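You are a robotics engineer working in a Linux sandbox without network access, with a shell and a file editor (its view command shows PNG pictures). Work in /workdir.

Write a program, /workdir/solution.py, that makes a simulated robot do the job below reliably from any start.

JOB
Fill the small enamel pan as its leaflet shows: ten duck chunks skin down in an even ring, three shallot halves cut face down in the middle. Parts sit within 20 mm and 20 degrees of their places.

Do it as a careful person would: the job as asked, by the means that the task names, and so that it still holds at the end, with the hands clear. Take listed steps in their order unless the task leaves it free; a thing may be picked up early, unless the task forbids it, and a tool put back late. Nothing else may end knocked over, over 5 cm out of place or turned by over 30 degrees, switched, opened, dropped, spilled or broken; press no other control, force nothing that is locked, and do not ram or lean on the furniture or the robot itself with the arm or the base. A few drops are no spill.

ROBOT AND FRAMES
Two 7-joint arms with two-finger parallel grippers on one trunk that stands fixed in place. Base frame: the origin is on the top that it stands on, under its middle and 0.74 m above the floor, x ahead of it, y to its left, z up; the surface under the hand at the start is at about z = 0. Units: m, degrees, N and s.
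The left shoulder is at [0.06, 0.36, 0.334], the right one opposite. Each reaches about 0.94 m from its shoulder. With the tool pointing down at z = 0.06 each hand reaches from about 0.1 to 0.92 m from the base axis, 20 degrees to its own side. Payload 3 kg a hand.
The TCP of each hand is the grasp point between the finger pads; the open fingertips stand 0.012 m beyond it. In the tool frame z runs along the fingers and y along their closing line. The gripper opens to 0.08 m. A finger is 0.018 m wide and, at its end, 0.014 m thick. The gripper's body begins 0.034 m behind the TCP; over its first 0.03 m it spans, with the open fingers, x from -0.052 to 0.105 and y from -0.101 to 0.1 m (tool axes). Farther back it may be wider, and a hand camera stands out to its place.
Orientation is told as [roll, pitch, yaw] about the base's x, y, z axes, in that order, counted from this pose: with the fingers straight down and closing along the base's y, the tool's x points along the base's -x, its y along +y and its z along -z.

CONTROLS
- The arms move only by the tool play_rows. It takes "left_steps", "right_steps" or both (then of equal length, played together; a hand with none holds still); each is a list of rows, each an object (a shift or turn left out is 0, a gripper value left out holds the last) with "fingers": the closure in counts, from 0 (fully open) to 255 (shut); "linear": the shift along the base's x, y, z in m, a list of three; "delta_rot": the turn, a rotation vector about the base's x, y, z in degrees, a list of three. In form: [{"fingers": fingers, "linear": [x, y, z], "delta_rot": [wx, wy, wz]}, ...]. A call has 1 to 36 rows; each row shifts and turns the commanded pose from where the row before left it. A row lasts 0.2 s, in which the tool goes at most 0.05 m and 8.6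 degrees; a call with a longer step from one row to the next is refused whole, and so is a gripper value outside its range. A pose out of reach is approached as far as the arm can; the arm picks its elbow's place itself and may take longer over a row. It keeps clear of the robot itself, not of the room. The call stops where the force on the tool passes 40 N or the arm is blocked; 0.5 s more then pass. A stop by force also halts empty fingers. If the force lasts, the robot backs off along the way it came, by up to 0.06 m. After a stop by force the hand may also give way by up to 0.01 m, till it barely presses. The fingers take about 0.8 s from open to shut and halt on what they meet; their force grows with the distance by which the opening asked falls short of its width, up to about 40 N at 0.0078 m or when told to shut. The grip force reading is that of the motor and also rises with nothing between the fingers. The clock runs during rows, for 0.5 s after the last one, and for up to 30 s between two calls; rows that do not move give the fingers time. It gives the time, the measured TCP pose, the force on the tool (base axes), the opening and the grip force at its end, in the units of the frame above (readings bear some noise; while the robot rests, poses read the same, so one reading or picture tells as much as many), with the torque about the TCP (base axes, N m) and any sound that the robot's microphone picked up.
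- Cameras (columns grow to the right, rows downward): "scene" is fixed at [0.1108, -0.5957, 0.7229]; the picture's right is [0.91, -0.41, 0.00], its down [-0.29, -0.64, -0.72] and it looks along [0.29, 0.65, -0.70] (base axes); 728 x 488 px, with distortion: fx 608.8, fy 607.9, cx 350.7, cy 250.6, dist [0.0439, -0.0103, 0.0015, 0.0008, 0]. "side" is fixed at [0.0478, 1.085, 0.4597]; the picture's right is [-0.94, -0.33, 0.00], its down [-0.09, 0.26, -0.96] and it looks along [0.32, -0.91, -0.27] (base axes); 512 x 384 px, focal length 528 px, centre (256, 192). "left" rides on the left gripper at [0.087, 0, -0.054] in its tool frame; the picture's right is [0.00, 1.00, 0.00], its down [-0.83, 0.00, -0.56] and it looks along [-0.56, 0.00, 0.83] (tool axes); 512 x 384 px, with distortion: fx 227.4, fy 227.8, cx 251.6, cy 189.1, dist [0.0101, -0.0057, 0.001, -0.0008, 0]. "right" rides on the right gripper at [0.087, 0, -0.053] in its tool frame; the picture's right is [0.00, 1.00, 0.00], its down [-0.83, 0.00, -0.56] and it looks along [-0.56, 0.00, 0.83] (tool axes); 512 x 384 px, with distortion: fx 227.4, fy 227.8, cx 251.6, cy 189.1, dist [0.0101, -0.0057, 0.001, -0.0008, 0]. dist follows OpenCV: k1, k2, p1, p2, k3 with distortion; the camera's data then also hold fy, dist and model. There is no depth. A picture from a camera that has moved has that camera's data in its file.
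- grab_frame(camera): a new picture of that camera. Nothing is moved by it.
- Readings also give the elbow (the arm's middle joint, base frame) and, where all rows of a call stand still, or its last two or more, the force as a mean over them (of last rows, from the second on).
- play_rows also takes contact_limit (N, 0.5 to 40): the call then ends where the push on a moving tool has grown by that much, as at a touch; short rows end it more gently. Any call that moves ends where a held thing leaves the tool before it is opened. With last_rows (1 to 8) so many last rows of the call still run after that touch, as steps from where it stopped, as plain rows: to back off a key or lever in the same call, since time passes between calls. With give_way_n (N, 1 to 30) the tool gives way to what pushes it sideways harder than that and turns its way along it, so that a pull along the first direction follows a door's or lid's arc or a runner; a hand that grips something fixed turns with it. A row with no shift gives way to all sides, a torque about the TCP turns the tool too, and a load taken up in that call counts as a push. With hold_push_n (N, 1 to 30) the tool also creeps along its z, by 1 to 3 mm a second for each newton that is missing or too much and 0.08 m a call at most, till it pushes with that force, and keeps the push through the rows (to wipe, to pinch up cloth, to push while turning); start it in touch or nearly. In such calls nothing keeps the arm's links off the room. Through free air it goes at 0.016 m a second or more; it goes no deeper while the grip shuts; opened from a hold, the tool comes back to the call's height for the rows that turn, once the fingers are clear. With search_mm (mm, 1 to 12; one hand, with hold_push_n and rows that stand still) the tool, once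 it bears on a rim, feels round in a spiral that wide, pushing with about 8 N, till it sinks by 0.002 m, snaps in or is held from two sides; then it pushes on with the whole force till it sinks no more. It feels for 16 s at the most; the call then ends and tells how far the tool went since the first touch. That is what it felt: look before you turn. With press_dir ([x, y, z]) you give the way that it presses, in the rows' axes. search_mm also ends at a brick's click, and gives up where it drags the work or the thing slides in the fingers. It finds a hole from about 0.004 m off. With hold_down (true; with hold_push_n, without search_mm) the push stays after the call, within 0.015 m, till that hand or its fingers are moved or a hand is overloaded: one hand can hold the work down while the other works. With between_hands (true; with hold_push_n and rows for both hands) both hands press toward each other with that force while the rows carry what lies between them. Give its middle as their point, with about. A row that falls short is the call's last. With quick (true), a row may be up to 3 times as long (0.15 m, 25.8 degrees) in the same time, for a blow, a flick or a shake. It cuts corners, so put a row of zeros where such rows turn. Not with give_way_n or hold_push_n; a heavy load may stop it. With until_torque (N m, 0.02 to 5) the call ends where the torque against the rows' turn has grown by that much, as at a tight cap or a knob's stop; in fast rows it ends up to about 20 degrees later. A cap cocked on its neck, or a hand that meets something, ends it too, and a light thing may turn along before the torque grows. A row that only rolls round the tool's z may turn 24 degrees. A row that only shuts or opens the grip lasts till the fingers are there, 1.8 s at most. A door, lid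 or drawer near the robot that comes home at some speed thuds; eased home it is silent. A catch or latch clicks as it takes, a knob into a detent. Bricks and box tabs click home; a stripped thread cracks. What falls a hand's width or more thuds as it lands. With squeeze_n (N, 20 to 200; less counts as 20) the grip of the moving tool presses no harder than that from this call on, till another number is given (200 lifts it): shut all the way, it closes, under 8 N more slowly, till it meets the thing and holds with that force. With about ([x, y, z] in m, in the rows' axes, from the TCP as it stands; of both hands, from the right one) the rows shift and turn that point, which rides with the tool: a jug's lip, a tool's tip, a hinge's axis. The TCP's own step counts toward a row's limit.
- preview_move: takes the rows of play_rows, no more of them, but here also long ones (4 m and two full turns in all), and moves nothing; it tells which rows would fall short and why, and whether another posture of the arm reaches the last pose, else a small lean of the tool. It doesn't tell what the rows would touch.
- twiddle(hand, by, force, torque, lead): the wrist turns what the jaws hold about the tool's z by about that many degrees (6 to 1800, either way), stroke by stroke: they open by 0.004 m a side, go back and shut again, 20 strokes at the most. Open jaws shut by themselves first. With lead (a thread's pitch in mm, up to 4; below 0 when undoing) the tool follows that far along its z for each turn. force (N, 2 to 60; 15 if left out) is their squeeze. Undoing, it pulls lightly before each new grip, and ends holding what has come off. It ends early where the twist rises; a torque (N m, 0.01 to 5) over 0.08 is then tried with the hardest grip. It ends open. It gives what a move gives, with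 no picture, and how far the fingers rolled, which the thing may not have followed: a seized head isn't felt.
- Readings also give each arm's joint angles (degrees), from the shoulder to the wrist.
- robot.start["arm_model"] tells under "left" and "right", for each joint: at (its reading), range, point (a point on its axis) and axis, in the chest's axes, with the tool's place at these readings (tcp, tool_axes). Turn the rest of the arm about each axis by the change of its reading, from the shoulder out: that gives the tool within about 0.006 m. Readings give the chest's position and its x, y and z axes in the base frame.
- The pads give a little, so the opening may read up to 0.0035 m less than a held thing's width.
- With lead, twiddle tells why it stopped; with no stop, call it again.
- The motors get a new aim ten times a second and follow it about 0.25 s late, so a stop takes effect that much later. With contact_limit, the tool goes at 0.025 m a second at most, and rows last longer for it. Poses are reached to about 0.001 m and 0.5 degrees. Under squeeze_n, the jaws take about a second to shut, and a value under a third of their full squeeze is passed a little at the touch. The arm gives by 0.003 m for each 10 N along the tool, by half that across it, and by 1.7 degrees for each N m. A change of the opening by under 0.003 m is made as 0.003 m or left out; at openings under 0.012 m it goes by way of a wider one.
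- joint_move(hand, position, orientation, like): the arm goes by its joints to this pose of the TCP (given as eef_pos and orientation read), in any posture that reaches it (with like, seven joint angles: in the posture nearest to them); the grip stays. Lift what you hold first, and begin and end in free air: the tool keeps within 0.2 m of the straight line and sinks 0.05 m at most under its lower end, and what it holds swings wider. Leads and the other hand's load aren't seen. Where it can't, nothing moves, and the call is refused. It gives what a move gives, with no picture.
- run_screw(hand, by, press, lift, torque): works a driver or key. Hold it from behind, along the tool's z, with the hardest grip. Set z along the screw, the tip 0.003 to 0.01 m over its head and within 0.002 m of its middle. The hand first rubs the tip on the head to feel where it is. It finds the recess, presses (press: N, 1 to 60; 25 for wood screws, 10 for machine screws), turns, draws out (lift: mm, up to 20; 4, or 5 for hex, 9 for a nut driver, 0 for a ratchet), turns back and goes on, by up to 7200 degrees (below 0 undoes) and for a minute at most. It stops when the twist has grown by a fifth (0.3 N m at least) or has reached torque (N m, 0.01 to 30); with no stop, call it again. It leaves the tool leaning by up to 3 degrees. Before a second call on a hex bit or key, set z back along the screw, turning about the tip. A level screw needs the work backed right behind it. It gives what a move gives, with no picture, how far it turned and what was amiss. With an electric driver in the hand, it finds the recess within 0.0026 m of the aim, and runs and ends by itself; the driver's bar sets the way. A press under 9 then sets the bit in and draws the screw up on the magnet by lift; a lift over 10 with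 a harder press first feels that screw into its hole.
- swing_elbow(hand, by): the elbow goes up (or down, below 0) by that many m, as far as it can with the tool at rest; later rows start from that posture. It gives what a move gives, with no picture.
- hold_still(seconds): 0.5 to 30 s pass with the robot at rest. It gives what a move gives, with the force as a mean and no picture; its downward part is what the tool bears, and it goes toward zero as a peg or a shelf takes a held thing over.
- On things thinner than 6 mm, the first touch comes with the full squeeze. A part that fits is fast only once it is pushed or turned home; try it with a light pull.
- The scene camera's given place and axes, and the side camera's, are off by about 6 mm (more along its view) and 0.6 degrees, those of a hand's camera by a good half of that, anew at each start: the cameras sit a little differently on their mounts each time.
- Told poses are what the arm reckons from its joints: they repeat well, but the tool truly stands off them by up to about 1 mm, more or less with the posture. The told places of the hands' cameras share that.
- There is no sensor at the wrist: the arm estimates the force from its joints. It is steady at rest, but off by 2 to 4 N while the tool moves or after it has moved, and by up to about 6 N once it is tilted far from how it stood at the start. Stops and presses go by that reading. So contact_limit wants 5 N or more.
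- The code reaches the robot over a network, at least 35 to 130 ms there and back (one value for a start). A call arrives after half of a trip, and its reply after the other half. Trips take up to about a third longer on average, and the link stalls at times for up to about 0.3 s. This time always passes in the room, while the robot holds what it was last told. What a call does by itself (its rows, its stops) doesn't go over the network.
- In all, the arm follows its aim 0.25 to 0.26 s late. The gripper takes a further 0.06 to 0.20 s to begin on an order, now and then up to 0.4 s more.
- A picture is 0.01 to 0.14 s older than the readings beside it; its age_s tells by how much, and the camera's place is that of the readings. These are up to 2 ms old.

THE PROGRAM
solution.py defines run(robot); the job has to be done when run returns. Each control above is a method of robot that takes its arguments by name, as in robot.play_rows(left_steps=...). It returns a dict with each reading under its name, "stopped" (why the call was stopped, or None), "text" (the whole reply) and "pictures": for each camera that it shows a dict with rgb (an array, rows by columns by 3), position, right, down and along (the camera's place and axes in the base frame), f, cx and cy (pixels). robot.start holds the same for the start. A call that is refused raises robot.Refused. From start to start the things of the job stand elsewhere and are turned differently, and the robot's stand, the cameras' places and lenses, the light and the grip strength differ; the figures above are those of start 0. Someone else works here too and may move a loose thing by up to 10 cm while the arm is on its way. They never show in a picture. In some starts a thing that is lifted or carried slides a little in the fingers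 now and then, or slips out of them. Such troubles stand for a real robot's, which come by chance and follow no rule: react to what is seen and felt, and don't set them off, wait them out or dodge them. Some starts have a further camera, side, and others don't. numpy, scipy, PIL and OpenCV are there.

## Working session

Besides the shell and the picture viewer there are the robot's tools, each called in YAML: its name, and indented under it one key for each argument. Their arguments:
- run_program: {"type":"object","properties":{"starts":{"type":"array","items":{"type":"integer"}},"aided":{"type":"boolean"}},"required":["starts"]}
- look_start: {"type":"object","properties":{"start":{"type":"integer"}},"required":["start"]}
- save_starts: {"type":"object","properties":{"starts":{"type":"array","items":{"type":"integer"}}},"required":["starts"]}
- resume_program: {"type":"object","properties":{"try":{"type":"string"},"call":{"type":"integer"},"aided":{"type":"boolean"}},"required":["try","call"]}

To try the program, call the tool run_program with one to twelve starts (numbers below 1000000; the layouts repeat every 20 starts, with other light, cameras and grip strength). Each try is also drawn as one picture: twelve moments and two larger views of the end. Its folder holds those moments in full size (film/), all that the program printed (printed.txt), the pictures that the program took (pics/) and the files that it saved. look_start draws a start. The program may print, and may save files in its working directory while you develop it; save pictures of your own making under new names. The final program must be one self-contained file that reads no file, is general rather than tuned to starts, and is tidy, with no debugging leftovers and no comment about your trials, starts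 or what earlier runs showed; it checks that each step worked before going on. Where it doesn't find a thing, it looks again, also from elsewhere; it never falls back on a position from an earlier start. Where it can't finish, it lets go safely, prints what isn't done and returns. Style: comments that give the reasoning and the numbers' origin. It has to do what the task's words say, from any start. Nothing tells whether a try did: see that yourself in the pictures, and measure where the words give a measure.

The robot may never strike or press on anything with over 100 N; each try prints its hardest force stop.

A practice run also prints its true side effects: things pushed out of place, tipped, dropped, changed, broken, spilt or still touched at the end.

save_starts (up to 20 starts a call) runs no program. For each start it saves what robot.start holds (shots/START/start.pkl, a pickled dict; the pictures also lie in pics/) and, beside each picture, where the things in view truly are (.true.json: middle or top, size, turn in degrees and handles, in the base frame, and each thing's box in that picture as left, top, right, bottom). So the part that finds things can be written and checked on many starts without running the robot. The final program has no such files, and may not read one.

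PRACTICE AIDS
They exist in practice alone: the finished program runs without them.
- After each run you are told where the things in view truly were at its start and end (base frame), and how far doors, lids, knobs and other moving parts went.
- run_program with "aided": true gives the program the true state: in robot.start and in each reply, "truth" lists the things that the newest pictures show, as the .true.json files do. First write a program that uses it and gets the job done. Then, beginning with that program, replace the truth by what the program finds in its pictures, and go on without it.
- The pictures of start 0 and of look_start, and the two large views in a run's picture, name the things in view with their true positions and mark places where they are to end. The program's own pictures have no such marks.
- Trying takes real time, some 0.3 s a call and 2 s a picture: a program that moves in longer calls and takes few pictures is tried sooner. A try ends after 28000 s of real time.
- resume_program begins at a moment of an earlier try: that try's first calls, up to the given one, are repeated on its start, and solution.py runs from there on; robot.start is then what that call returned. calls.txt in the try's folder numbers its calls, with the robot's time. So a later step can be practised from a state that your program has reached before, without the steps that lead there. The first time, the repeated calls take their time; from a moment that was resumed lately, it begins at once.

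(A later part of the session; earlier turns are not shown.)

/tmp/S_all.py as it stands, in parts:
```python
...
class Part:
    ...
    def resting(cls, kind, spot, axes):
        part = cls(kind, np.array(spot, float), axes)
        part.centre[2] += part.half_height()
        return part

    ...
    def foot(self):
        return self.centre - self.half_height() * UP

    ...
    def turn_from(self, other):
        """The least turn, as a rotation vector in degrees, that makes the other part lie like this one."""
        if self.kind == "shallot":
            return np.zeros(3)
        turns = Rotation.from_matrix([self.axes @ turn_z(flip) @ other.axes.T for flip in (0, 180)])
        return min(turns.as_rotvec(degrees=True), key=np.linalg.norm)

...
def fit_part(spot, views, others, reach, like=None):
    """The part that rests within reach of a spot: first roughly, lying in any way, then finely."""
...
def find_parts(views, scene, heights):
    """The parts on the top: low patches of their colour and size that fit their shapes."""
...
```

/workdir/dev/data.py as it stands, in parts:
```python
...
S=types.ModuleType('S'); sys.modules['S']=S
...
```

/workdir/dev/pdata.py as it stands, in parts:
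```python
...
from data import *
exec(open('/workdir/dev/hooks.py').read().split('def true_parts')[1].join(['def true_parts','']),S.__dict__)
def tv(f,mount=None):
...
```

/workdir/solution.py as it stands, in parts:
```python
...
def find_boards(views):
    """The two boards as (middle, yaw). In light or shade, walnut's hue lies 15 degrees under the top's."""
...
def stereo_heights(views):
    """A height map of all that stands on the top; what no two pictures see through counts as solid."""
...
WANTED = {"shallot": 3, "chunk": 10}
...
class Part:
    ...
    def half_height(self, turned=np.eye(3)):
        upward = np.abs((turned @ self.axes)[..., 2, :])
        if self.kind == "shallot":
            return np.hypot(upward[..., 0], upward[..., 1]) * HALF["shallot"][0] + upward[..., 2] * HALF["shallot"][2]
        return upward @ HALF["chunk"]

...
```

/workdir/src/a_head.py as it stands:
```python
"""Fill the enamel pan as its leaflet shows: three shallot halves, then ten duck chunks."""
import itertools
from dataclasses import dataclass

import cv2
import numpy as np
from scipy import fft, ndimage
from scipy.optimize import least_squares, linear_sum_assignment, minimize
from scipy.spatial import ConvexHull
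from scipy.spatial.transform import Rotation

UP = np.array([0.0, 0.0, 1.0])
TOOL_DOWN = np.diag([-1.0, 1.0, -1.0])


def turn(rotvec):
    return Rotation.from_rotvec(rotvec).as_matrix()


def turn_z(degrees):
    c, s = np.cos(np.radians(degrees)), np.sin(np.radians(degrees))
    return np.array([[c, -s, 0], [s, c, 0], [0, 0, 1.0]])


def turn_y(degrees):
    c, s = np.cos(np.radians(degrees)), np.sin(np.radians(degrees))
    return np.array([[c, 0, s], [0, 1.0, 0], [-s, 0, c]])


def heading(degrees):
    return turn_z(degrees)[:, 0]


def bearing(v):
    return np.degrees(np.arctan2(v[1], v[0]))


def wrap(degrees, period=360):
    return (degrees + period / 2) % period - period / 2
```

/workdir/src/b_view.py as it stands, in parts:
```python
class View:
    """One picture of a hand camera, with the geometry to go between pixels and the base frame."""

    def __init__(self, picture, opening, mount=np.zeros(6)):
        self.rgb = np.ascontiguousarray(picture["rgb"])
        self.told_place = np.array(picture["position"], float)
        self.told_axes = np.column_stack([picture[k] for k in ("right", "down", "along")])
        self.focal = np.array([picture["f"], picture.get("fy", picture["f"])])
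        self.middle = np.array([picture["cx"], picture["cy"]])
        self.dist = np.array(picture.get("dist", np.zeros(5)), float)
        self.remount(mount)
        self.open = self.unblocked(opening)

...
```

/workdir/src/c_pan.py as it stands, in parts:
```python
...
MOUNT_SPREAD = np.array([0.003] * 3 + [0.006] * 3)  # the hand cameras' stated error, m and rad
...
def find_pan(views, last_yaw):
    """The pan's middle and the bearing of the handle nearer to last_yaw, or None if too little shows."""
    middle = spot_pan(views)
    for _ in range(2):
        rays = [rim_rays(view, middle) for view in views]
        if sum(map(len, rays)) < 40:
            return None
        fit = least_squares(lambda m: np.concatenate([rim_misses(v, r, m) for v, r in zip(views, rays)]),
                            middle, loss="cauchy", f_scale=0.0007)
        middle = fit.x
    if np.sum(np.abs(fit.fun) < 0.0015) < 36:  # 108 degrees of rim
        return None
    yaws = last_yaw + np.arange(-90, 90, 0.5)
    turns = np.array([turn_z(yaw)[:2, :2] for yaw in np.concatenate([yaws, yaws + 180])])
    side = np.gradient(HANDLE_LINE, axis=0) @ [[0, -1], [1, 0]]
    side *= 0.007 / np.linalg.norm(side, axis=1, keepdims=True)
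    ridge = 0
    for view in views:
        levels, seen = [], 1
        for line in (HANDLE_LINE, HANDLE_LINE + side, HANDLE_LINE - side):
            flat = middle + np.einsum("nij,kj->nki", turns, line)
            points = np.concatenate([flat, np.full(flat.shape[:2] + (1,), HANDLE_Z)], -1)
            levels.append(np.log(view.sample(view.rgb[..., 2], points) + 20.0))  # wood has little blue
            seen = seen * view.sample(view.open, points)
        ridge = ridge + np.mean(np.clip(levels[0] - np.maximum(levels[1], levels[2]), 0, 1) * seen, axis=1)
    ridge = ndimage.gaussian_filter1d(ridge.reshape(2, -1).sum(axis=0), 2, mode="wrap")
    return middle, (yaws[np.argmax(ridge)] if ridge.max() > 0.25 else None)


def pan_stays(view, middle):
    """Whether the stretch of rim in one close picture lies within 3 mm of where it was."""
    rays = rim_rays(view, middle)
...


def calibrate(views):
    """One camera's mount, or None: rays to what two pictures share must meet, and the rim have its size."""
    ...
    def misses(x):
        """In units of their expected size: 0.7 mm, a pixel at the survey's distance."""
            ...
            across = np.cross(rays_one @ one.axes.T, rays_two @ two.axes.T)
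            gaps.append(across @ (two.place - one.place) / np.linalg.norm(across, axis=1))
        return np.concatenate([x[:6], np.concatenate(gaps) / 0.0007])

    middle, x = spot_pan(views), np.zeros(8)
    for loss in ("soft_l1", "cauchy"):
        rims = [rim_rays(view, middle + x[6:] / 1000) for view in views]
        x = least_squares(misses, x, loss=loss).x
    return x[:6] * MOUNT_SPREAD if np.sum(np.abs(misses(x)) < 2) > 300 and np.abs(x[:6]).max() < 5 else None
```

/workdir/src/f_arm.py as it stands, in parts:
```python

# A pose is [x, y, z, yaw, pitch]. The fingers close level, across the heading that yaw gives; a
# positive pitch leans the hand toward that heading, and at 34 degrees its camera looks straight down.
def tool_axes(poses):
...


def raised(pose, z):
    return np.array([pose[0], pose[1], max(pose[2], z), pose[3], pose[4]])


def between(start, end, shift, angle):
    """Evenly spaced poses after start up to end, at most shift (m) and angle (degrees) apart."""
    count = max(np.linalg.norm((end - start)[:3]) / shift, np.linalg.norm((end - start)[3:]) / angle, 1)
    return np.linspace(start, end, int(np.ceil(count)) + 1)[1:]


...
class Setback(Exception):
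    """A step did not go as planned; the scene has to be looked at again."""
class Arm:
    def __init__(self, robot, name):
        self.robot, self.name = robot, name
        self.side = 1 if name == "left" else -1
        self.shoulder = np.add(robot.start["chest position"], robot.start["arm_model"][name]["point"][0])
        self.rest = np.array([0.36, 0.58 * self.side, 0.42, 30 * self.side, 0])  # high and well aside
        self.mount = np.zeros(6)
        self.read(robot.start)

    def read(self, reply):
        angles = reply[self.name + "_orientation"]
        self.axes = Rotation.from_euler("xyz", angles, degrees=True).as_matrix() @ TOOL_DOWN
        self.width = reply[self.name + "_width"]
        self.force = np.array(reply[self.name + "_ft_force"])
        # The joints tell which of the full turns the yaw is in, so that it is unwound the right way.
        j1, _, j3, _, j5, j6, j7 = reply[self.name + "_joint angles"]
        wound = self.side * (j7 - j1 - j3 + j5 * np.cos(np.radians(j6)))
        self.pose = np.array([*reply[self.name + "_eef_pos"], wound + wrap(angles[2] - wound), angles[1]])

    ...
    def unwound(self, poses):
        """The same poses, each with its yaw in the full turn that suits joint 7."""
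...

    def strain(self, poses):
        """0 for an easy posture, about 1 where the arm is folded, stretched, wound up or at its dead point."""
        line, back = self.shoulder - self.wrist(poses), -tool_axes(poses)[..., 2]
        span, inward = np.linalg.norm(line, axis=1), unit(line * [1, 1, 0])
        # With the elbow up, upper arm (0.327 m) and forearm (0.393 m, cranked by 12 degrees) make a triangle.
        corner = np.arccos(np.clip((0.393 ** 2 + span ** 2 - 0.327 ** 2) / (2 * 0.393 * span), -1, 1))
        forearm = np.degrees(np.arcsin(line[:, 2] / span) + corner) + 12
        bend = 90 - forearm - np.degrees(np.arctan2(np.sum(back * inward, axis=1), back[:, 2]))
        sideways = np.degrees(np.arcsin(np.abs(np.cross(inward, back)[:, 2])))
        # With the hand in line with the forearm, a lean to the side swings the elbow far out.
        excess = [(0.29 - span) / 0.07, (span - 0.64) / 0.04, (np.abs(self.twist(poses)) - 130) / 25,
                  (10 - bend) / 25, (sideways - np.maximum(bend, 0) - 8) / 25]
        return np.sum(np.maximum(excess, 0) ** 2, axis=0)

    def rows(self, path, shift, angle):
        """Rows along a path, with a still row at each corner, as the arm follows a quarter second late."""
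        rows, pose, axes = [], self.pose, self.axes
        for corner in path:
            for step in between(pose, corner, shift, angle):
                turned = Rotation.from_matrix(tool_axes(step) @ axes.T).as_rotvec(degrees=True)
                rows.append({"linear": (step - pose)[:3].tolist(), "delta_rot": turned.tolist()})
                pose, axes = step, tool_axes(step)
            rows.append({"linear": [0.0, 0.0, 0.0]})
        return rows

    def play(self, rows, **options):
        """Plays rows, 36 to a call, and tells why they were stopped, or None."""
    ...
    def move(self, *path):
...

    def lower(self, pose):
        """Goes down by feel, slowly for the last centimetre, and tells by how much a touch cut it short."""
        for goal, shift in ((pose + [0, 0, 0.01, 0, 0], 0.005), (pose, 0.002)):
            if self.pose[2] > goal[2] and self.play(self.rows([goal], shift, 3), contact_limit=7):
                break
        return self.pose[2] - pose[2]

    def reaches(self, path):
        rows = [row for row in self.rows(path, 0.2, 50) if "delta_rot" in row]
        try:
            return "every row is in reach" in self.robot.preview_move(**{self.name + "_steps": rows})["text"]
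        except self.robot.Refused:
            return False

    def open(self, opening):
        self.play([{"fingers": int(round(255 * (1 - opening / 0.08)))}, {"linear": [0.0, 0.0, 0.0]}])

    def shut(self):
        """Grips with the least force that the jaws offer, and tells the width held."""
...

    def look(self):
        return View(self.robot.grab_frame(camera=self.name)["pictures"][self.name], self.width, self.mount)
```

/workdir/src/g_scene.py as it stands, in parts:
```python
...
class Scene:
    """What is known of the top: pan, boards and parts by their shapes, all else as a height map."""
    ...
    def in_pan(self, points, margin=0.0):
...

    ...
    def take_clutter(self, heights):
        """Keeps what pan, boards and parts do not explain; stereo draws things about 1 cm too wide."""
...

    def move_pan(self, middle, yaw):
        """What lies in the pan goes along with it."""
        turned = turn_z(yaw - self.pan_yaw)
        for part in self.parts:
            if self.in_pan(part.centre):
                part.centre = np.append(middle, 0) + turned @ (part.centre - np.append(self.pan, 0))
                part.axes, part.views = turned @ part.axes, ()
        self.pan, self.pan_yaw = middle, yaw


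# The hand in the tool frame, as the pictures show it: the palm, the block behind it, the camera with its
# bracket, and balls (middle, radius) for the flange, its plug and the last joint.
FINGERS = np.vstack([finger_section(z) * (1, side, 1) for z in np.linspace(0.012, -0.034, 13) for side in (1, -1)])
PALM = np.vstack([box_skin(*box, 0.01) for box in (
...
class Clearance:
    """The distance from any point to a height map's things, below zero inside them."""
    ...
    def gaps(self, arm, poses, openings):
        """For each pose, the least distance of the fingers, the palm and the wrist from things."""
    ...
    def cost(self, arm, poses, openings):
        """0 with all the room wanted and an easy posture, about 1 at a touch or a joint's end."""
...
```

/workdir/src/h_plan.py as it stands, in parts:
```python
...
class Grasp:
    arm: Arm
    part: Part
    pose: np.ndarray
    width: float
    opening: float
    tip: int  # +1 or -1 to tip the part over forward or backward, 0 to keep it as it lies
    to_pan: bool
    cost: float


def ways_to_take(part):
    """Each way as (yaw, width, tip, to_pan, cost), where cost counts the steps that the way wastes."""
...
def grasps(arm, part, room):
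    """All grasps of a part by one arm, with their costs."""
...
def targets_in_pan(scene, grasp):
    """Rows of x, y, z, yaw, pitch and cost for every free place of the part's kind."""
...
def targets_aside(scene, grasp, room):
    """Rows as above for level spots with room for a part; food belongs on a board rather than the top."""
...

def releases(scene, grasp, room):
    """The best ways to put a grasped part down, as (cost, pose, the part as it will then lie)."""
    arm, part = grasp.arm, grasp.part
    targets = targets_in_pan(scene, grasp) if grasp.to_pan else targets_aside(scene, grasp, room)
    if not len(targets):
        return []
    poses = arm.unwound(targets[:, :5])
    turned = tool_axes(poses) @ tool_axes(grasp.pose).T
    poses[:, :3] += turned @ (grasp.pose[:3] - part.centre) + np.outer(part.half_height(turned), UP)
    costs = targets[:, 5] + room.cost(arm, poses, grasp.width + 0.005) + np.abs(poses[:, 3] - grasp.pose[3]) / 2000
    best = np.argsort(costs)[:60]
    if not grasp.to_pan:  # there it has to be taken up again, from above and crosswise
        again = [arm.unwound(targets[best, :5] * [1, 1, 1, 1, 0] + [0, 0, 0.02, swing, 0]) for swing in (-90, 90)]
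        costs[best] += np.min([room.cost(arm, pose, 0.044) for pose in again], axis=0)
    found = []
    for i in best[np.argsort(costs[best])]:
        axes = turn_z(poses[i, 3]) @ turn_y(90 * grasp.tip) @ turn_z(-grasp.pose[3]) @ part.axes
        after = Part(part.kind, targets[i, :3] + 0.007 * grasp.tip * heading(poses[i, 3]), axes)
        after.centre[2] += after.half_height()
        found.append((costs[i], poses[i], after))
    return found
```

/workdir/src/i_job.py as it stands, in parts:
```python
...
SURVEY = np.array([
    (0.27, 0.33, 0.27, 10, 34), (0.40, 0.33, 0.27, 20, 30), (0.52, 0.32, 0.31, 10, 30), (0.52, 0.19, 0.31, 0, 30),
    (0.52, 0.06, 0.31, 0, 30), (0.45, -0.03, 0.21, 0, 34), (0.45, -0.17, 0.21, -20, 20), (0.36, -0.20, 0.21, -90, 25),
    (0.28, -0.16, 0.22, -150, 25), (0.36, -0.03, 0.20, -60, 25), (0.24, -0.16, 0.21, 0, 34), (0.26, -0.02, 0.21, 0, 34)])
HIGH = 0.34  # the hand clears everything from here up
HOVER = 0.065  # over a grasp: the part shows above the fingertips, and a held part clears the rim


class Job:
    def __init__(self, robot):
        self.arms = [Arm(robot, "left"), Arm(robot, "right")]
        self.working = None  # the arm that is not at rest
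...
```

```bash
cd /workdir && python3 - <<'E'
s=open('src/c_pan.py').read()
s=s.replace("    return x[:6] * MOUNT_SPREAD if np.sum(np.abs(misses(x)) < 2) > 300 and np.abs(x[:6]).max() < 5 else None",
"    sound = np.sum(np.abs(misses(x)) < 2) > 500 and np.abs(x[:6]).max() < 6\n    return x[:6] * MOUNT_SPREAD if sound else None")
open('src/c_pan.py','w').write(s)

s=open('src/b_view.py').read()
s=s.replace("def __init__(self, picture, opening, mount=np.zeros(6)):","def __init__(self, picture, opening, mount):")
open('src/b_view.py','w').write(s)
s=open('dev/data.py').read().replace(",0.08)",",0.08,np.zeros(6))"); open('dev/data.py','w').write(s)

s=open('src/f_arm.py').read()
s=s.replace('''def between(start''','''def upright(pose):
    return pose * [1, 1, 1, 1, 0]


def between(start''')
s=s.replace('''# A pose is [x, y, z, yaw, pitch].''','''HIGH = 0.34  # the hand clears everything from here up
REST = np.array([0.36, 0.58, 0.42, 30, 0])  # of the left hand: high and well aside
REST_JOINTS = [-36, -34, 0, 138, 0, 76, -6]  # there with the elbow up, for either arm
STILL = {"linear": [0.0, 0.0, 0.0]}


# A pose is [x, y, z, yaw, pitch].''')
s=s.replace('''        self.rest = np.array([0.36, 0.58 * self.side, 0.42, 30 * self.side, 0])  # high and well aside
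        self.mount = np.zeros(6)
''','''        self.mirror = np.array([1, self.side, 1, self.side, 1])
        self.mount = None  # of its camera, once that is calibrated
        self.shunned = []  # poses that were out of reach or came to nothing
''')
s=s.replace('''        self.force = np.array(reply[self.name + "_ft_force"])
''','')
s=s.replace('''        self.pose = np.array([*reply''','''        self.elbow_swing = abs(j3)
        self.pose = np.array([*reply''')
s=s.replace('''        return np.sum(np.maximum(excess, 0) ** 2, axis=0)
''','''        shun = sum(np.exp(-np.sum(((poses - pose) / [0.03, 0.03, 0.03, 25, 25]) ** 2, axis=1)) for pose in self.shunned)
        return np.sum(np.maximum(excess, 0) ** 2, axis=0) + 0.6 * shun
''')
s=s.replace('''            rows.append({"linear": [0.0, 0.0, 0.0]})''','''            rows.append(STILL)''').replace('''{"linear": [0.0, 0.0, 0.0]}]''','STILL]')
s=s.replace('''        for corner in path:
            for step in between(pose, corner, shift, angle):''','''        for corner in path:
            if rows and np.allclose(corner, pose):
                continue
            for step in between(pose, corner, shift, angle):''')
s=s.replace('''    def lower(self, pose):''','''    def retire(self):
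        """Goes to rest. Rows let the elbow wander off, so a move by the joints sets it up again there."""
        rest, lifted = REST * self.mirror, raised(self.pose, HIGH)
        self.play(self.rows([lifted, upright(lifted), rest], 0.035, 7))
        if self.pose[2] > HIGH - 0.01 and self.elbow_swing > 5:
            with contextlib.suppress(self.robot.Refused):
                self.read(self.robot.joint_move(hand=self.name, position=rest[:3].tolist(),
                                                orientation=[0, 0, rest[3]], like=REST_JOINTS))
        self.move(raised(self.pose, HIGH), rest)

    def lower(self, pose):''')
s=s.replace('''        rows = [row for row in self.rows(path, 0.2, 50) if "delta_rot" in row]''','''        rows = [row for row in self.rows(path, 0.25, 60) if row is not STILL]''')
s=s.replace('''        return View(self.robot.grab_frame(camera=self.name)["pictures"][self.name], self.width, self.mount)''','''        picture = self.robot.grab_frame(camera=self.name)["pictures"][self.name]
        return View(picture, self.width, np.zeros(6) if self.mount is None else self.mount)''')
open('src/f_arm.py','w').write(s)

s=open('src/a_head.py').read().replace("import itertools","import contextlib\nimport itertools").replace("from scipy.optimize import least_squares, linear_sum_assignment, minimize","from scipy.optimize import least_squares")
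open('src/a_head.py','w').write(s)

s=open('src/g_scene.py').read()
i=s.index('\n    def move_pan'); j=s.index('\n\n# The hand in the tool frame')
s=s[:i]+s[j:]
s+='''
    def route(self, arm, start, goal):
        """Up, across at the lowest height that leaves 2 cm all round, and down.

        The hand crosses upright, since turning it while it leans drags the elbow down.
        """
        for z in np.arange(0.08, HIGH + 0.01, 0.02):
            path = [raised(start, z), upright(raised(start, z)), upright(raised(goal, z)), raised(goal, z)]
            across = np.vstack([between(*leg, 0.015, 8) for leg in zip(path, path[1:])])
            if self.gaps(arm, across, 0.05).min() > 0.02:
                break
        return path + [goal]
'''
open('src/g_scene.py','w').write(s)

s=open('src/h_plan.py').read()
s=s.replace('''    to_pan: bool
    cost: float
''','''    to_pan: bool
    cost: float
    release: np.ndarray = None  # the pose in which the part is let go
    after: Part = None  # the part as it will then lie
''')
i=s.index('def releases')
s=s[:i]+'''def add_release(scene, grasp, room):
    """Gives the grasp its best way to put the part down, and adds the cost of that."""
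    arm, part = grasp.arm, grasp.part
    targets = targets_in_pan(scene, grasp) if grasp.to_pan else targets_aside(scene, grasp, room)
    if not len(targets):
        grasp.cost = np.inf
        return
    poses = arm.unwound(targets[:, :5])
    turned = tool_axes(poses) @ tool_axes(grasp.pose).T
    poses[:, :3] += turned @ (grasp.pose[:3] - part.centre) + np.outer(part.half_height(turned), UP)
    costs = targets[:, 5] + room.cost(arm, poses, grasp.width + 0.005) + np.abs(poses[:, 3] - grasp.pose[3]) / 2000
    short_list = np.argsort(costs)[:60]
    if not grasp.to_pan:  # there it has to be taken up again, from above and crosswise
        again = [arm.unwound(upright(targets[short_list, :5]) + [0, 0, 0.02, swing, 0]) for swing in (-90, 90)]
        costs[short_list] += np.min([room.cost(arm, pose, 0.044) for pose in again], axis=0)
    best = short_list[np.argmin(costs[short_list])]
    grasp.cost, grasp.release = grasp.cost + costs[best], poses[best]
    yaw = grasp.release[3]
    grasp.after = Part.resting(part.kind, targets[best, :3] + 0.007 * grasp.tip * heading(yaw),
                               turn_z(yaw) @ turn_y(90 * grasp.tip) @ turn_z(-grasp.pose[3]) @ part.axes)


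def best_grasp(scene, arms, working, room):
    """The next step with the most room to it, or None if every one would run into something."""
    loose = [part for part in scene.parts if not scene.seated(part)]
    options = [grasp for arm in arms for part in loose for grasp in grasps(arm, part, room)]
    if any(part.kind == "shallot" for part in loose):
        # The shallots go in first, as on the leaflet; till then a chunk is only moved to make room.
        options = [grasp for grasp in options if grasp.part.kind == "shallot" or not grasp.to_pan]
        for grasp in options:
            grasp.cost += grasp.part.kind == "chunk"
    for grasp in options:
        grasp.cost += 0.3 * (grasp.arm is not working) - 0.5 * (scene.in_pan(grasp.part.centre) or grasp.to_pan)
    best, least, rooms = None, 5.0, {}
    for count, grasp in enumerate(sorted(options, key=lambda grasp: grasp.cost)[:60]):
        if grasp.cost > least - 0.15 or (count > 10 and least < 1):
            break
        if grasp.part not in rooms:
            rooms[grasp.part] = Clearance(scene.heights(without=grasp.part))
        add_release(scene, grasp, rooms[grasp.part])
        if grasp.cost < least:
            best, least = grasp, grasp.cost
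    return best
'''
open('src/h_plan.py','w').write(s)

s=open('src/i_job.py').read()
i=s.index('HIGH = 0.34')
s=s[:i]+'''SURVEY_SHIFTS = [(0, 0, 0, 0, 0), (-0.03, 0.04, 0.02, 10, 0), (-0.015, -0.04, 0.03, -10, 0)]  # one look after another
HOVER = np.array([0, 0, 0.065, 0, 0])  # over a grasp: the part shows above the fingertips
CARRY = np.array([0, 0, 0.085, 0, 0])  # over a release: a held part clears the rim, and the camera sees it
MOST_STEPS, MOST_SETBACKS = 70, 14  # the job takes 23 steps if all goes well


class Job:
    def __init__(self, robot):
        self.arms = [Arm(robot, "left"), Arm(robot, "right")]
        self.away = list(self.arms)  # the arms that are not at rest
        self.shifts = itertools.cycle(SURVEY_SHIFTS)
        self.scene = None
        self.held = None  # the grasp that is under way, from shutting the fingers to opening them

    def call(self, arm):
        """Clears the way for one arm, or with None sends both to rest."""
        for other in list(self.away):
            if other is not arm or arm.elbow_swing > 25:
                other.retire()
                self.away.remove(other)
        self.away = [arm] if arm else []

    def survey(self):
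        """Looks over the whole top with both hands and builds the scene anew."""
        views, path = [], SURVEY + next(self.shifts)
        for arm in sorted(self.arms, key=lambda arm: arm not in self.away):
            self.call(arm)
            arm.move(raised(arm.pose, HIGH), upright(raised(arm.pose, HIGH)), raised(path[0] * arm.mirror, HIGH))
            arm.open(0.08)
            own = []
            for pose in path * arm.mirror:
                arm.move(pose)
                own.append(arm.look())
            if arm.mount is None:
                arm.mount = calibrate(own)
            if arm.mount is None:
                raise Setback(f"the pictures of the {arm.name} camera do not agree")
            views += own
        pan = find_pan(views, self.scene.pan_yaw if self.scene else 0)
        if pan is None:
            raise Setback("the pan was not found")
        scene, heights = Scene(*pan, find_boards(views)), stereo_heights(views)
        scene.parts = find_parts(views, scene, heights)
        scene.take_clutter(heights)
        self.scene = scene

    def choose(self, room):
        """The best next step that the robot's own preview finds in reach, or None."""
        for _ in range(12):
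            grasp = best_grasp(self.scene, self.arms, self.away[-1], room)
            if grasp is None:
                break
            arm, over = grasp.arm, grasp.pose + HOVER
            self.call(arm)
            there = room.route(arm, arm.pose, over) + [grasp.pose]
            if arm.reaches(there + room.route(arm, grasp.pose, grasp.release + CARRY) + [grasp.release]):
                return grasp
            arm.shunned.append(grasp.release if arm.reaches(there) else grasp.pose)
        return None

    def pick(self, grasp, room):
        """Takes the part, or tells by False that it lies otherwise than planned."""
        arm, part = grasp.arm, grasp.part
        arm.move(*room.route(arm, arm.pose, grasp.pose + HOVER))
        seen = refind(part, arm.look(), self.scene, 0.012)
        if seen is None:
            arm.shunned.append(grasp.pose)
            raise Setback(f"a {part.kind} is no longer where it was")
        shift, turned = seen.centre - part.centre, seen.turn_from(part)
        part.centre, part.axes = seen.centre, seen.axes
        if np.linalg.norm(shift) > 0.005 or np.linalg.norm(turned) > 12:
            return False
        grasp.pose = grasp.pose + [*shift, turned[2], 0]
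        arm.open(grasp.opening)
        arm.move(grasp.pose + HOVER / 2)
        if arm.lower(grasp.pose) > 0.004:
            arm.shunned.append(grasp.pose)
            raise Setback(f"the hand touched something over a {part.kind}")
        self.held = grasp
        if not -0.006 < arm.shut() - grasp.width < 0.002:  # the pads give by up to 3.5 mm
            arm.shunned.append(grasp.pose)
            if part.kind == "shallot" or not 0.018 < arm.width < 0.033:
                raise Setback(f"the fingers closed to {arm.width:.3f} m on a {part.kind}")
            part.axes = part.axes @ turn_z(90)  # its length was taken for its width
            self.let_go()
            return False
        self.scene.parts.remove(part)
        return True

    def put(self, grasp):
        arm, scene, kind, width = grasp.arm, self.scene, grasp.part.kind, grasp.arm.width
        arm.move(*Clearance(scene.heights()).route(arm, arm.pose, grasp.release + CARRY))
        if grasp.to_pan and not pan_stays(arm.look(), scene.pan):
            raise Setback("the pan is no longer where it was")
        arm.move(grasp.release + HOVER * 0.6)
        # A part that has slid in the fingers touches down a few mm early, one that meets a neighbour far more.
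        if arm.lower(grasp.release - [0, 0, 0.001, 0, 0]) > 0.010 or arm.width < width - 0.009:
            arm.shunned.append(grasp.release)
            raise Setback(f"a {kind} could not be set down as planned")
        self.held = None
        arm.open(arm.width + (0.014 if grasp.tip else 0.007))
        arm.move(arm.pose + CARRY)
        arm.open(0.05)
        seen = refind(grasp.after, arm.look(), scene, 0.02)
        if seen is None:
            raise Setback(f"a {kind} is not where it was put")
        scene.parts.append(seen)

    def let_go(self):
        """Puts what the hand still holds back where it was taken, and lifts the open hand."""
        grasp, self.held = self.held, None
        arm = grasp.arm
        if arm.width > 0.012 and np.linalg.norm((arm.pose - grasp.pose)[:3]) > 0.005:
            with contextlib.suppress(Setback):
                arm.move(*Clearance(self.scene.heights()).route(arm, arm.pose, grasp.pose + HOVER))
            arm.lower(arm.pose - (arm.pose - grasp.pose) * [0, 0, 1, 0, 0])
        arm.open(min(arm.width + 0.009, 0.08))
        with contextlib.suppress(Setback):
            arm.move(arm.pose + HOVER)

    def lacking(self):
        """For each kind, how many places are not filled to within three quarters of what the job allows."""
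        seated = [part.kind for part in self.scene.parts if self.scene.seated(part, 0.015, 15)] if self.scene else []
        return {kind: count - seated.count(kind) for kind, count in WANTED.items() if seated.count(kind) < count}

    def work(self):
        """Steps follow a survey for as long as they go as planned; only a survey can call the job done."""
        steps = setbacks = idle = 0
        while setbacks < MOST_SETBACKS and idle < len(SURVEY_SHIFTS):
            try:
                self.survey()
                if not self.lacking() or steps >= MOST_STEPS:
                    return
                idle += 1
                if len(self.scene.parts) < sum(WANTED.values()) and idle == 1:
                    continue  # something is hidden: look again from elsewhere before going on without it
                while steps < MOST_STEPS:
                    room = Clearance(self.scene.heights())
                    grasp = self.choose(room)
                    if grasp is None:
                        break
                    steps, idle = steps + 1, 0
                    if self.pick(grasp, room):
                        self.put(grasp)
            except Setback as setback:
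                print(f"Looking again: {setback}.")
                setbacks += 1
                if self.held:
                    self.let_go()


def run(robot):
    job = Job(robot)
    job.work()
    try:
        job.call(None)
    except Setback as setback:
        print(f"Not done: {setback}.")
    for kind, count in job.lacking().items():
        print(f"Not done: {count} of the {WANTED[kind]} {kind} places in the pan are not seen to be filled.")
'''
open('src/i_job.py','w').write(s)

s=open('src/c_pan.py').read()
s=s.replace("    return middle, (yaws[np.argmax(ridge)] if ridge.max() > 0.25 else None)","    return (middle, yaws[np.argmax(ridge)]) if ridge.max() > 0.25 else None")
open('src/c_pan.py','w').write(s)
E
cat > dev/hooks.py <<'E'


import pickle, time
T0 = time.time()
DEV = {'n': 0, 'truth': None, 't': 0, 'low': 9}
def log(*a):
    with np.printoptions(precision=4, suppress=True, linewidth=200):
        open('log.txt', 'a').write(f"[{DEV['t']:.0f}|{time.time()-T0:.0f}] " + ' '.join(f'{x:.4f}' if isinstance(x, float) else str(x) for x in a) + '\n')
_print = print
def print(*a): log('PRINT', *a); _print(*a)
def ri(x): return np.round(x).astype(int).tolist()
def rp(p): return ri(p * [1000, 1000, 1000, 1, 1])
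_read = Arm.read
def read(s, r):
    s.reply = r; DEV['t'] = r['t']; _read(s, r); DEV['low'] = min(DEV['low'], r[s.name + '_elbow'][2])
    if r['stopped'] and 'as much as was asked' not in r['stopped']: log('   STOP', s.name, r['stopped'], rp(s.pose), r[s.name + '_ft_force'], s.width)
    for k in r:
        if ('sound' in k or 'hear' in k) and r[k]: log('   SOUND', k, r[k])
Arm.read = read
def look(s):
    o = s.robot.grab_frame(camera=s.name); p = o['pictures'][s.name]; DEV['truth'] = o.get('truth'); m = np.zeros(6) if s.mount is None else s.mount
    pickle.dump(dict(p, truth=o.get('truth'), width=s.width, mount=m, arm=s.name, pose=s.pose), open(f"v{DEV['n']:03d}.pkl", 'wb'))
    v = View(p, s.width, m); v.n = DEV['n']; DEV['n'] += 1
    return v
Arm.look = look
def wrapm(cls, name, after):
    old = getattr(cls, name)
    def new(s, *a):
        r = old(s, *a); after(s, r, *a); return r
    setattr(cls, name, new)
wrapm(Arm, 'shut', lambda s, r: log('  shut', r, ri(s.reply[s.name + '_joint angles'])))
wrapm(Arm, 'lower', lambda s, r, p: log('  lower', r, s.reply[s.name + '_ft_force'], s.width, 'touch' if s.reply['stopped'] else '', ri(s.reply[s.name + '_joint angles'])))
wrapm(Arm, 'retire', lambda s, r: log('  retire', s.name, ri(s.reply[s.name + '_joint angles'])))
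def _re(s, ok, path):
    if not ok:
        try: log('  unreachable', rp(path[5]), rp(path[-1]), s.robot.preview_move(**{s.name + "_steps": [r for r in s.rows(path, 0.25, 60) if r is not STILL]})['text'][:200])
        except Exception as e: log('  refused', e)
wrapm(Arm, 'reaches', _re)
def _ch(s, g, r0):
    if g is None: return log('PLAN none')
    r1 = Clearance(s.scene.heights(without=g.part))
    log(f'PLAN v{DEV["n"]} {g.arm.name} {g.part.kind} tip{g.tip} pan{int(g.to_pan)} cost {g.cost:.2f} open {g.opening:.3f}', rp(g.pose), ri(r0.gaps(g.arm, g.pose[None], g.opening)[0] * 1000), '->', rp(g.release), ri(r1.gaps(g.arm, g.release[None], g.width + .005)[0] * 1000), np.round(g.arm.strain(np.array([g.pose, g.release])), 2), f"elbow {DEV['low']:.2f}")
    DEV['low'] = 9
wrapm(Job, 'choose', _ch)
def true_parts(truth):
    out = []
    for u in truth:
        k = 'chunk' if 'chunk' in u['name'] else 'shallot' if 'shallot' in u['name'] else None
        if k:
            ax = np.eye(3) if k == 'shallot' else turn_z(u['yaw']) @ turn([np.radians(u['tilt']), 0, 0])
            out.append(Part(k, np.array(u['centre']), ax))
    return out
def err(q):
    if not DEV['truth']: return ''
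    p = min(true_parts(DEV['truth']), key=lambda p: np.linalg.norm(p.centre - q.centre))
    return f"ERR {ri((q.centre - p.centre) * 1000)} {np.linalg.norm(q.turn_from(p)):.0f}" + (' KIND' if p.kind != q.kind else '')
_refind = refind
def refind(part, view, scene, reach):
    q = _refind(part, view, scene, reach); r = q or fit_part(part.foot(), [view], [o for o in scene.parts if o is not part], reach + 0.004, part)
    log(f'  see v{view.n}', 'OK' if q else 'NONE', r.kind, ri((r.centre - part.centre) * 1000), ri(r.turn_from(part)), f'm{r.match:.1f}', err(r))
    return q
def _sv(s, r):
    sc = s.scene; pickle.dump(dict(n=DEV['n'], pan=sc.pan, yaw=sc.pan_yaw, boards=sc.boards, clutter=np.float32(sc.clutter), parts=[(p.kind, p.centre, p.axes) for p in sc.parts], mounts={a.name: a.mount for a in s.arms}), open(f"scene{DEV['n']:03d}.pkl", 'wb'))
    log(f'SURVEY v{DEV["n"]}', sc.pan, sc.pan_yaw, len(sc.parts), s.lacking(), 'm', [round(float(p.match), 1) for p in sc.parts], [err(p)[4:] for p in sc.parts] if DEV['truth'] else '')
wrapm(Job, 'survey', _sv)
E
cat > dev/build.sh <<'E'
cd /workdir && cat src/*.py dev/hooks.py > solution.py && python3 -c "import ast;ast.parse(open('solution.py').read())"
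E
sh dev/build.sh; python3 - <<'E'
s=open('/workdir/dev/pdata.py').read()
s=s.replace("exec(open('/workdir/dev/hooks.py').read().split('def true_parts')[1].join(['def true_parts','']),S.__dict__)","exec('def true_parts'+open('/workdir/dev/hooks.py').read().split('def true_parts')[1].split('def err')[0],S.__dict__)")
open('/workdir/dev/pdata.py','w').write(s)
E
```

```text
(no output)
```

run_program:
  starts: [1]
  aided: true

```text
start 1: the program ran to its end; ended at 1100 s after 560 calls; force stops 0; side effects: none; picture: runs/012_start1/film.png
truly, at the start (base frame, m): small enamel pan middle [0.36, 0.007, 0.022], turned -90.0 degrees; smoked duck chunk middle [0.237, 0.226, 0.022], turned 100.0 degrees; smoked duck chunk middle [0.275, 0.176, 0.022], turned -80.0 degrees; smoked duck chunk middle [0.311, 0.229, 0.022], turned 92.0 degrees; smoked duck chunk middle [0.349, 0.178, 0.022], turned 86.0 degrees; smoked duck chunk middle [0.385, 0.231, 0.022], turned -101.0 degrees; smoked duck chunk middle [0.423, 0.18, 0.022], turned 89.0 degrees; smoked duck chunk middle [0.249, -0.226, 0.022], turned 87.0 degrees; smoked duck chunk middle [0.286, -0.174, 0.022], turned -103.0 degrees; smoked duck chunk middle [0.323, -0.226, 0.022], turned 77.0 degrees; smoked duck chunk middle [0.36, -0.174, 0.022], turned 104.0 degrees; halved shallot middle [0.397, -0.226, 0.02], turned 90.0 degrees; halved shallot middle [0.434, -0.174, 0.02], turned 140.0 degrees; halved shallot middle [0.422, -0.293, 0.01], turned 99.0 degrees; duck pan leaflet middle [0.635, 0.014, 0.133], turned -89.0 degrees; pasta press leaflet middle [0.619, -0.49, 0.133], turned -90.0 degrees
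truly, at the end (base frame, m): small enamel pan middle [0.36, 0.007, 0.022], turned -90.0 degrees; smoked duck chunk middle [0.29, -0.017, 0.018], turned -71.0 degrees; smoked duck chunk middle [0.402, 0.064, 0.018], turned 145.0 degrees; smoked duck chunk middle [0.428, 0.029, 0.018], turned 109.0 degrees; smoked duck chunk middle [0.428, -0.016, 0.018], turned 73.0 degrees; smoked duck chunk middle [0.29, 0.028, 0.018], turned 73.0 degrees; smoked duck chunk middle [0.402, -0.052, 0.018], turned 36.0 degrees; smoked duck chunk middle [0.316, 0.063, 0.018], turned -144.0 degrees; smoked duck chunk middle [0.317, -0.053, 0.018], turned -36.0 degrees; smoked duck chunk middle [0.36, -0.067, 0.018], turned 1.0 degrees; smoked duck chunk middle [0.358, 0.078, 0.018], turned 0.0 degrees; halved shallot middle [0.346, -0.016, 0.015], turned 90.0 degrees; halved shallot middle [0.383, 0.005, 0.015], turned 141.0 degrees; halved shallot middle [0.346, 0.027, 0.015], turned 115.0 degrees; lid thermometer middle [0.231, 0.581, 0.033], turned -90.0 degrees; vent cap middle [0.231, 0.541, 0.049], turned 90.0 degrees
```

```bash
cd /workdir && cat runs/012_start1/printed.txt | head; grep -v -e '  shut' -e retire -e ' lower' runs/012_start1/log.txt | cut -c1-250
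```

```text
[83|72] SURVEY v24 [0.359  0.0058] 0.5000 13 {'shallot': 3, 'chunk': 10} m [2.9, 2.8, 2.5, 3.3, 3.3, 3.3, 3.2, 3.1, 3.0, 2.9, 2.9, 2.8, 2.8] ['[-2, -1, 0] 0', '[-2, -1, 0] 0', '[-1, -2, 0] 0', '[-1, -1, 0] 0', '[-2, -1, 0] 1', '[0, -2, 0] 0', '[0, 0,
[121|83] PLAN v24 right shallot tip0 pan1 cost -0.37 open 0.047 [432, -175, 25, 60, 0] [3, 14, 58] -> [383, 6, 20, 60, 0] [3, 9, 97] [0. 0.] elbow 0.52
[126|86]   see v24 OK shallot [3, 1, 0] [0, 0, 0] m2.8 ERR [1, 0, 0] 0
[147|98]   see v26 OK shallot [-1, -2, 0] [0, 0, 0] m1.9 ERR [-1, -1, 0] 0
[157|103] PLAN v27 right shallot tip0 pan1 cost -0.38 open 0.047 [396, -227, 26, 15, 4] [3, 9, 81] -> [347, -15, 21, 16, 2] [4, 10, 98] [0. 0.] elbow 0.57
[163|106]   see v27 OK shallot [3, 0, 0] [0, 0, 0] m3.0 ERR [1, -1, 0] 0
[184|119]   see v29 OK shallot [0, -1, 0] [0, 0, 0] m2.2 ERR [1, -1, 0] 0
[194|124] PLAN v30 right shallot tip0 pan1 cost -0.13 open 0.047 [421, -292, 17, 90, 20] [3, 10, 70] -> [346, 28, 25, 105, 10] [7, 11, 100] [0. 0.] elbow 0.58
[201|127]   see v30 OK shallot [1, 1, 0] [0, 0, 0] m2.9 ERR [0, -1, 0] 0
[223|139]   see v32 OK shallot [0, 1, 0] [0, 0, 0] m2.1 ERR [1, 1, 0] 0
[232|144] PLAN v33 right chunk tip1 pan0 cost 0.34 open 0.045 [359, -175, 28, 194, -16] [4, 10, 88] -> [433, -205, 30, 100, 48] [5, 9, 35] [0. 0.] elbow 0.57
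[242|149]   see v33 OK chunk [1, 0, 0] [0, 0, 2] m3.0 ERR [0, -1, 0] 2
[268|164]   see v34 OK chunk [1, -3, 0] [0, 0, -8] m3.5 ERR [0, -1, 0] 5
[268|165] PLAN v35 right chunk tip0 pan1 cost -0.50 open 0.038 [434, -206, 32, 2, 0] [6, 24, 78] -> [358, 78, 28, 0, 0] [5, 17, 105] [0. 0.] elbow 0.57
[275|169]   see v35 OK chunk [0, 1, 0] [0, 0, 4] m3.4 ERR [0, 0, 0] 1
[296|181]   see v37 OK chunk [-1, 0, 0] [0, 0, 0] m2.5 ERR [-1, 0, 0] 0
[296|187]   unreachable [310, 228, 28, 184, -20] [304, 227, 30, 140, 44] right hand would fall short: row 12, 13 (row 12: the arm would meet the other arm; short by 0.0 m and 22.0 degrees; another posture of the arm reaches the last pose)
[296|193] PLAN v38 right chunk tip1 pan0 cost 0.38 open 0.045 [322, -227, 28, 166, -24] [3, 20, 89] -> [405, -205, 30, 100, 40] [5, 13, 49] [0. 0.] elbow 0.56
[314|197]   see v38 OK chunk [1, 0, 0] [0, 0, 0] m3.3 ERR [0, -1, 0] 1
[337|208]   see v39 OK chunk [1, -3, 0] [0, 0, 4] m3.4 ERR [1, -1, 0] 2
[350|214] PLAN v40 right chunk tip0 pan1 cost -0.46 open 0.038 [406, -206, 32, 14, 0] [6, 21, 78] -> [360, -67, 28, 0, 0] [4, 17, 105] [0.03 0.  ] elbow 0.58
[355|216]   see v40 OK chunk [0, 0, 0] [0, 0, 0] m3.4 ERR [1, -1, 0] 2
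[375|227]   see v42 OK chunk [0, 0, 0] [0, 0, 0] m3.0 ERR [0, 0, 0] 1
[389|235] PLAN v43 right chunk tip1 pan0 cost 0.63 open 0.045 [423, 180, 28, 180, -16] [4, 10, 39] -> [447, -205, 30, 100, 48] [5, 8, 41] [0. 0.] elbow 0.59
[398|238]   see v43 OK chunk [0, 0, 0] [0, 0, 0] m2.4 ERR [0, 0, 0] 1
[424|249]   see v44 OK chunk [-1, 0, 0] [0, 0, -8] m3.3 ERR [0, -2, 0] 8
[434|253] PLAN v45 right chunk tip0 pan1 cost -0.48 open 0.038 [446, -203, 32, 2, 0] [7, 27, 73] -> [402, -52, 28, 36, 0] [4, 17, 105] [0. 0.] elbow 0.47
[439|255]   see v45 OK chunk [1, 1, 0] [0, 0, 10] m3.2 ERR [1, -1, 0] 2
[459|267]   see v47 OK chunk [0, 0, 0] [0, 0, 2] m2.9 ERR [0, 0, 0] 2
[471|275] PLAN v48 right chunk tip1 pan0 cost 0.49 open 0.045 [384, 230, 28, -12, -16] [3, 15, 94] -> [458, 199, 30, 140, 48] [5, 8, 67] [0.   0.04] elbow 0.58
[479|278]   see v48 OK chunk [1, 1, 0] [0, 0, -2] m2.8 ERR [0, 0, 0] 3
[506|290]   see v49 OK chunk [1, -2, 0] [0, 0, -2] m3.0 ERR [0, -1, 0] 4
[523|296] PLAN v50 right chunk tip0 pan1 cost -0.49 open 0.038 [458, 198, 32, 48, 0] [6, 19, 55] -> [290, 28, 28, 72, 0] [5, 17, 97] [0. 0.] elbow 0.40
[530|298]   see v50 OK chunk [0, 0, 0] [0, 0, 4] m2.9 ERR [0, -1, 0] 0
[551|308]   see v52 OK chunk [0, -1, 0] [0, 0, 0] m2.5 ERR [0, -1, 0] 1
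[562|314] PLAN v53 right chunk tip1 pan0 cost 0.29 open 0.045 [349, 177, 28, 178, -16] [4, 12, 89] -> [402, 213, 30, 140, 48] [5, 8, 67] [0. 0.] elbow 0.46
[571|317]   see v53 OK chunk [1, 0, 0] [0, 0, 0] m2.6 ERR [1, -1, 0] 2
[593|328]   see v54 OK chunk [2, -1, 0] [0, 0, -4] m3.0 ERR [0, -1, 0] 0
[593|329] PLAN v55 right chunk tip0 pan1 cost -0.49 open 0.038 [403, 213, 32, 46, 0] [6, 30, 78] -> [428, -16, 28, 72, 0] [4, 17, 50] [0. 0.] elbow 0.43
[600|331]   see v55 OK chunk [0, 1, 0] [0, 0, 0] m2.9 ERR [0, 0, 0] 0
[621|342]   see v57 OK chunk [0, -1, 0] [0, 0, 2] m2.7 ERR [0, -1, 0] 1
[621|345] PLAN v58 right chunk tip1 pan0 cost 0.29 open 0.045 [310, 228, 28, 184, -16] [4, 16, 93] -> [373, 226, 30, 160, 48] [5, 8, 63] [0.   0.01] elbow 0.49
[629|348]   see v58 OK chunk [1, 0, 0] [0, 0, -4] m2.7 ERR [0, -1, 0] 2
[651|358]   see v59 OK chunk [-1, 0, 0] [0, 0, 0] m3.2 ERR [0, -1, 0] 2
[651|360] PLAN v60 right chunk tip0 pan1 cost -0.48 open 0.038 [370, 226, 32, 70, 0] [6, 30, 78] -> [428, 29, 28, 108, 0] [4, 17, 61] [0. 0.] elbow 0.47
[658|362]   see v60 OK chunk [0, 0, 0] [0, 0, 0] m2.9 ERR [0, -1, 0] 2
[679|373]   see v62 OK chunk [0, 0, 0] [0, 0, -3] m2.4 ERR [0, 0, 0] 3
[679|375]   unreachable [275, 174, 28, 10, -16] [319, 187, 30, 120, 48] right hand would fall short: row 11, 12 (row 11: the arm would meet the other arm; short by 0.0 m and 8.0 degrees; another posture of the arm reaches the last pose)
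[679|378] PLAN v63 right chunk tip1 pan0 cost 0.32 open 0.045 [236, 226, 28, 190, -20] [4, 19, 92] -> [243, 226, 30, 20, 44] [4, 12, 68] [0.   0.02] elbow 0.50
[687|380]   see v63 OK chunk [0, -1, 0] [0, 0, 0] m2.8 ERR [-1, -2, 0] 0
[714|394]   see v64 OK chunk [1, -1, 0] [0, 0, 0] m3.1 ERR [1, -2, 0] 0
[714|395] PLAN v65 right chunk tip0 pan1 cost -0.50 open 0.038 [246, 225, 32, 110, 0] [6, 30, 78] -> [290, -17, 28, 108, 0] [4, 17, 97] [0. 0.] elbow 0.44
[721|398]   see v65 OK chunk [0, 1, 0] [0, 0, -2] m3.1 ERR [1, -1, 0] 2
[743|409]   see v67 OK chunk [0, 0, 0] [0, 0, -3] m2.6 ERR [0, 0, 0] 3
[752|413] PLAN v68 right chunk tip1 pan0 cost 0.26 open 0.045 [275, 174, 28, 10, -16] [4, 10, 93] -> [257, 208, 30, -20, 48] [5, 8, 50] [0. 0.] elbow 0.52
[760|417]   see v68 OK chunk [0, 0, 0] [0, 0, 2] m3.2 ERR [0, -1, 0] 2
[783|429]   see v69 OK chunk [-1, -2, 0] [0, 0, -8] m3.3 ERR [1, -1, 0] 3
[796|434] PLAN v70 right chunk tip0 pan1 cost -0.45 open 0.038 [258, 206, 32, 242, 0] [6, 30, 78] -> [401, 65, 28, 144, 0] [4, 17, 105] [0. 0.] elbow 0.42
[806|438]   see v70 OK chunk [0, 1, 0] [0, 0, 6] m3.1 ERR [1, 0, 0] 3
[829|451]   see v72 OK chunk [1, -2, 0] [0, 0, 0] m2.8 ERR [0, -1, 0] 1
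[840|456]   unreachable [247, -227, 28, -184, -16] [318, -227, 30, -140, 48] left hand would fall short: row 11, 12, 13 (row 11: the arm would meet the other arm; short by 0.0 m and 24.0 degrees; no clear posture reaches the last pose from here; it d
[840|458] PLAN v73 left chunk tip1 pan0 cost 0.31 open 0.045 [284, -175, 28, -14, -16] [4, 10, 93] -> [313, -224, 30, 0, 48] [5, 8, 44] [0.   0.04] elbow 0.53
[850|461]   see v73 OK chunk [-1, 1, 0] [0, 0, 0] m3.1 ERR [-3, 0, 0] 1
[871|471]   see v74 OK chunk [2, -1, 0] [0, 0, 0] m3.7 ERR [-2, -1, 0] 0
[884|476] PLAN v75 left chunk tip0 pan1 cost -0.47 open 0.038 [317, -225, 32, -90, 0] [7, 30, 78] -> [317, -53, 28, -36, 0] [4, 17, 105] [0. 0.] elbow 0.37
[891|479]   see v75 OK chunk [1, 1, 0] [0, 0, 0] m3.2 ERR [-1, 0, 0] 0
[912|490]   see v77 OK chunk [-1, 0, 0] [0, 0, -2] m3.0 ERR [-1, 0, 0] 2
[923|494]   unreachable [247, -227, 28, -184, -16] [275, -184, 30, -160, 48] left hand would fall short: row 12, 13 (row 12: the arm would meet the other arm; short by 0.0 m and 25.0 degrees; no clear posture reaches the last pose from here; it does 
[923|496] PLAN v78 left chunk tip1 pan0 cost 0.30 open 0.045 [247, -227, 28, -184, -16] [4, 25, 93] -> [257, -224, 30, 0, 48] [5, 8, 59] [0. 0.] elbow 0.49
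[933|499]   see v78 OK chunk [1, 0, 0] [0, 0, -2] m3.1 ERR [-1, -1, 0] 3
[961|513]   see v79 OK chunk [-2, -1, 0] [0, 0, 0] m3.6 ERR [-1, -1, 0] 3
[961|514] PLAN v80 left chunk tip0 pan1 cost -0.41 open 0.038 [257, -225, 32, -90, 0] [7, 30, 78] -> [316, 64, 28, -144, 0] [3, 17, 105] [0.   0.02] elbow 0.46
[968|517]   see v80 OK chunk [0, 2, 0] [0, 0, 4] m3.0 ERR [-1, 1, 0] 1
[989|527]   see v82 OK chunk [-1, -2, 0] [0, 0, -1] m2.8 ERR [-1, -1, 0] 0
[989|528] PLAN none
[1064|584] SURVEY v107 [0.3586 0.0059] 0.5000 13 {} m [2.3, 2.2, 2.2, 2.8, 2.7, 2.6, 2.6, 2.6, 2.4, 2.4, 2.3, 2.1, 2.0] ['[-1, -1, 0] 0', '[-2, -1, 0] 0', '[-1, -1, 0] 0', '[-1, 0, 0] 2', '[0, -1, 0] 0', '[-2, -1, 0] 2', '[-1, 0, 0] 1', '[0, -1, 0] 1
```

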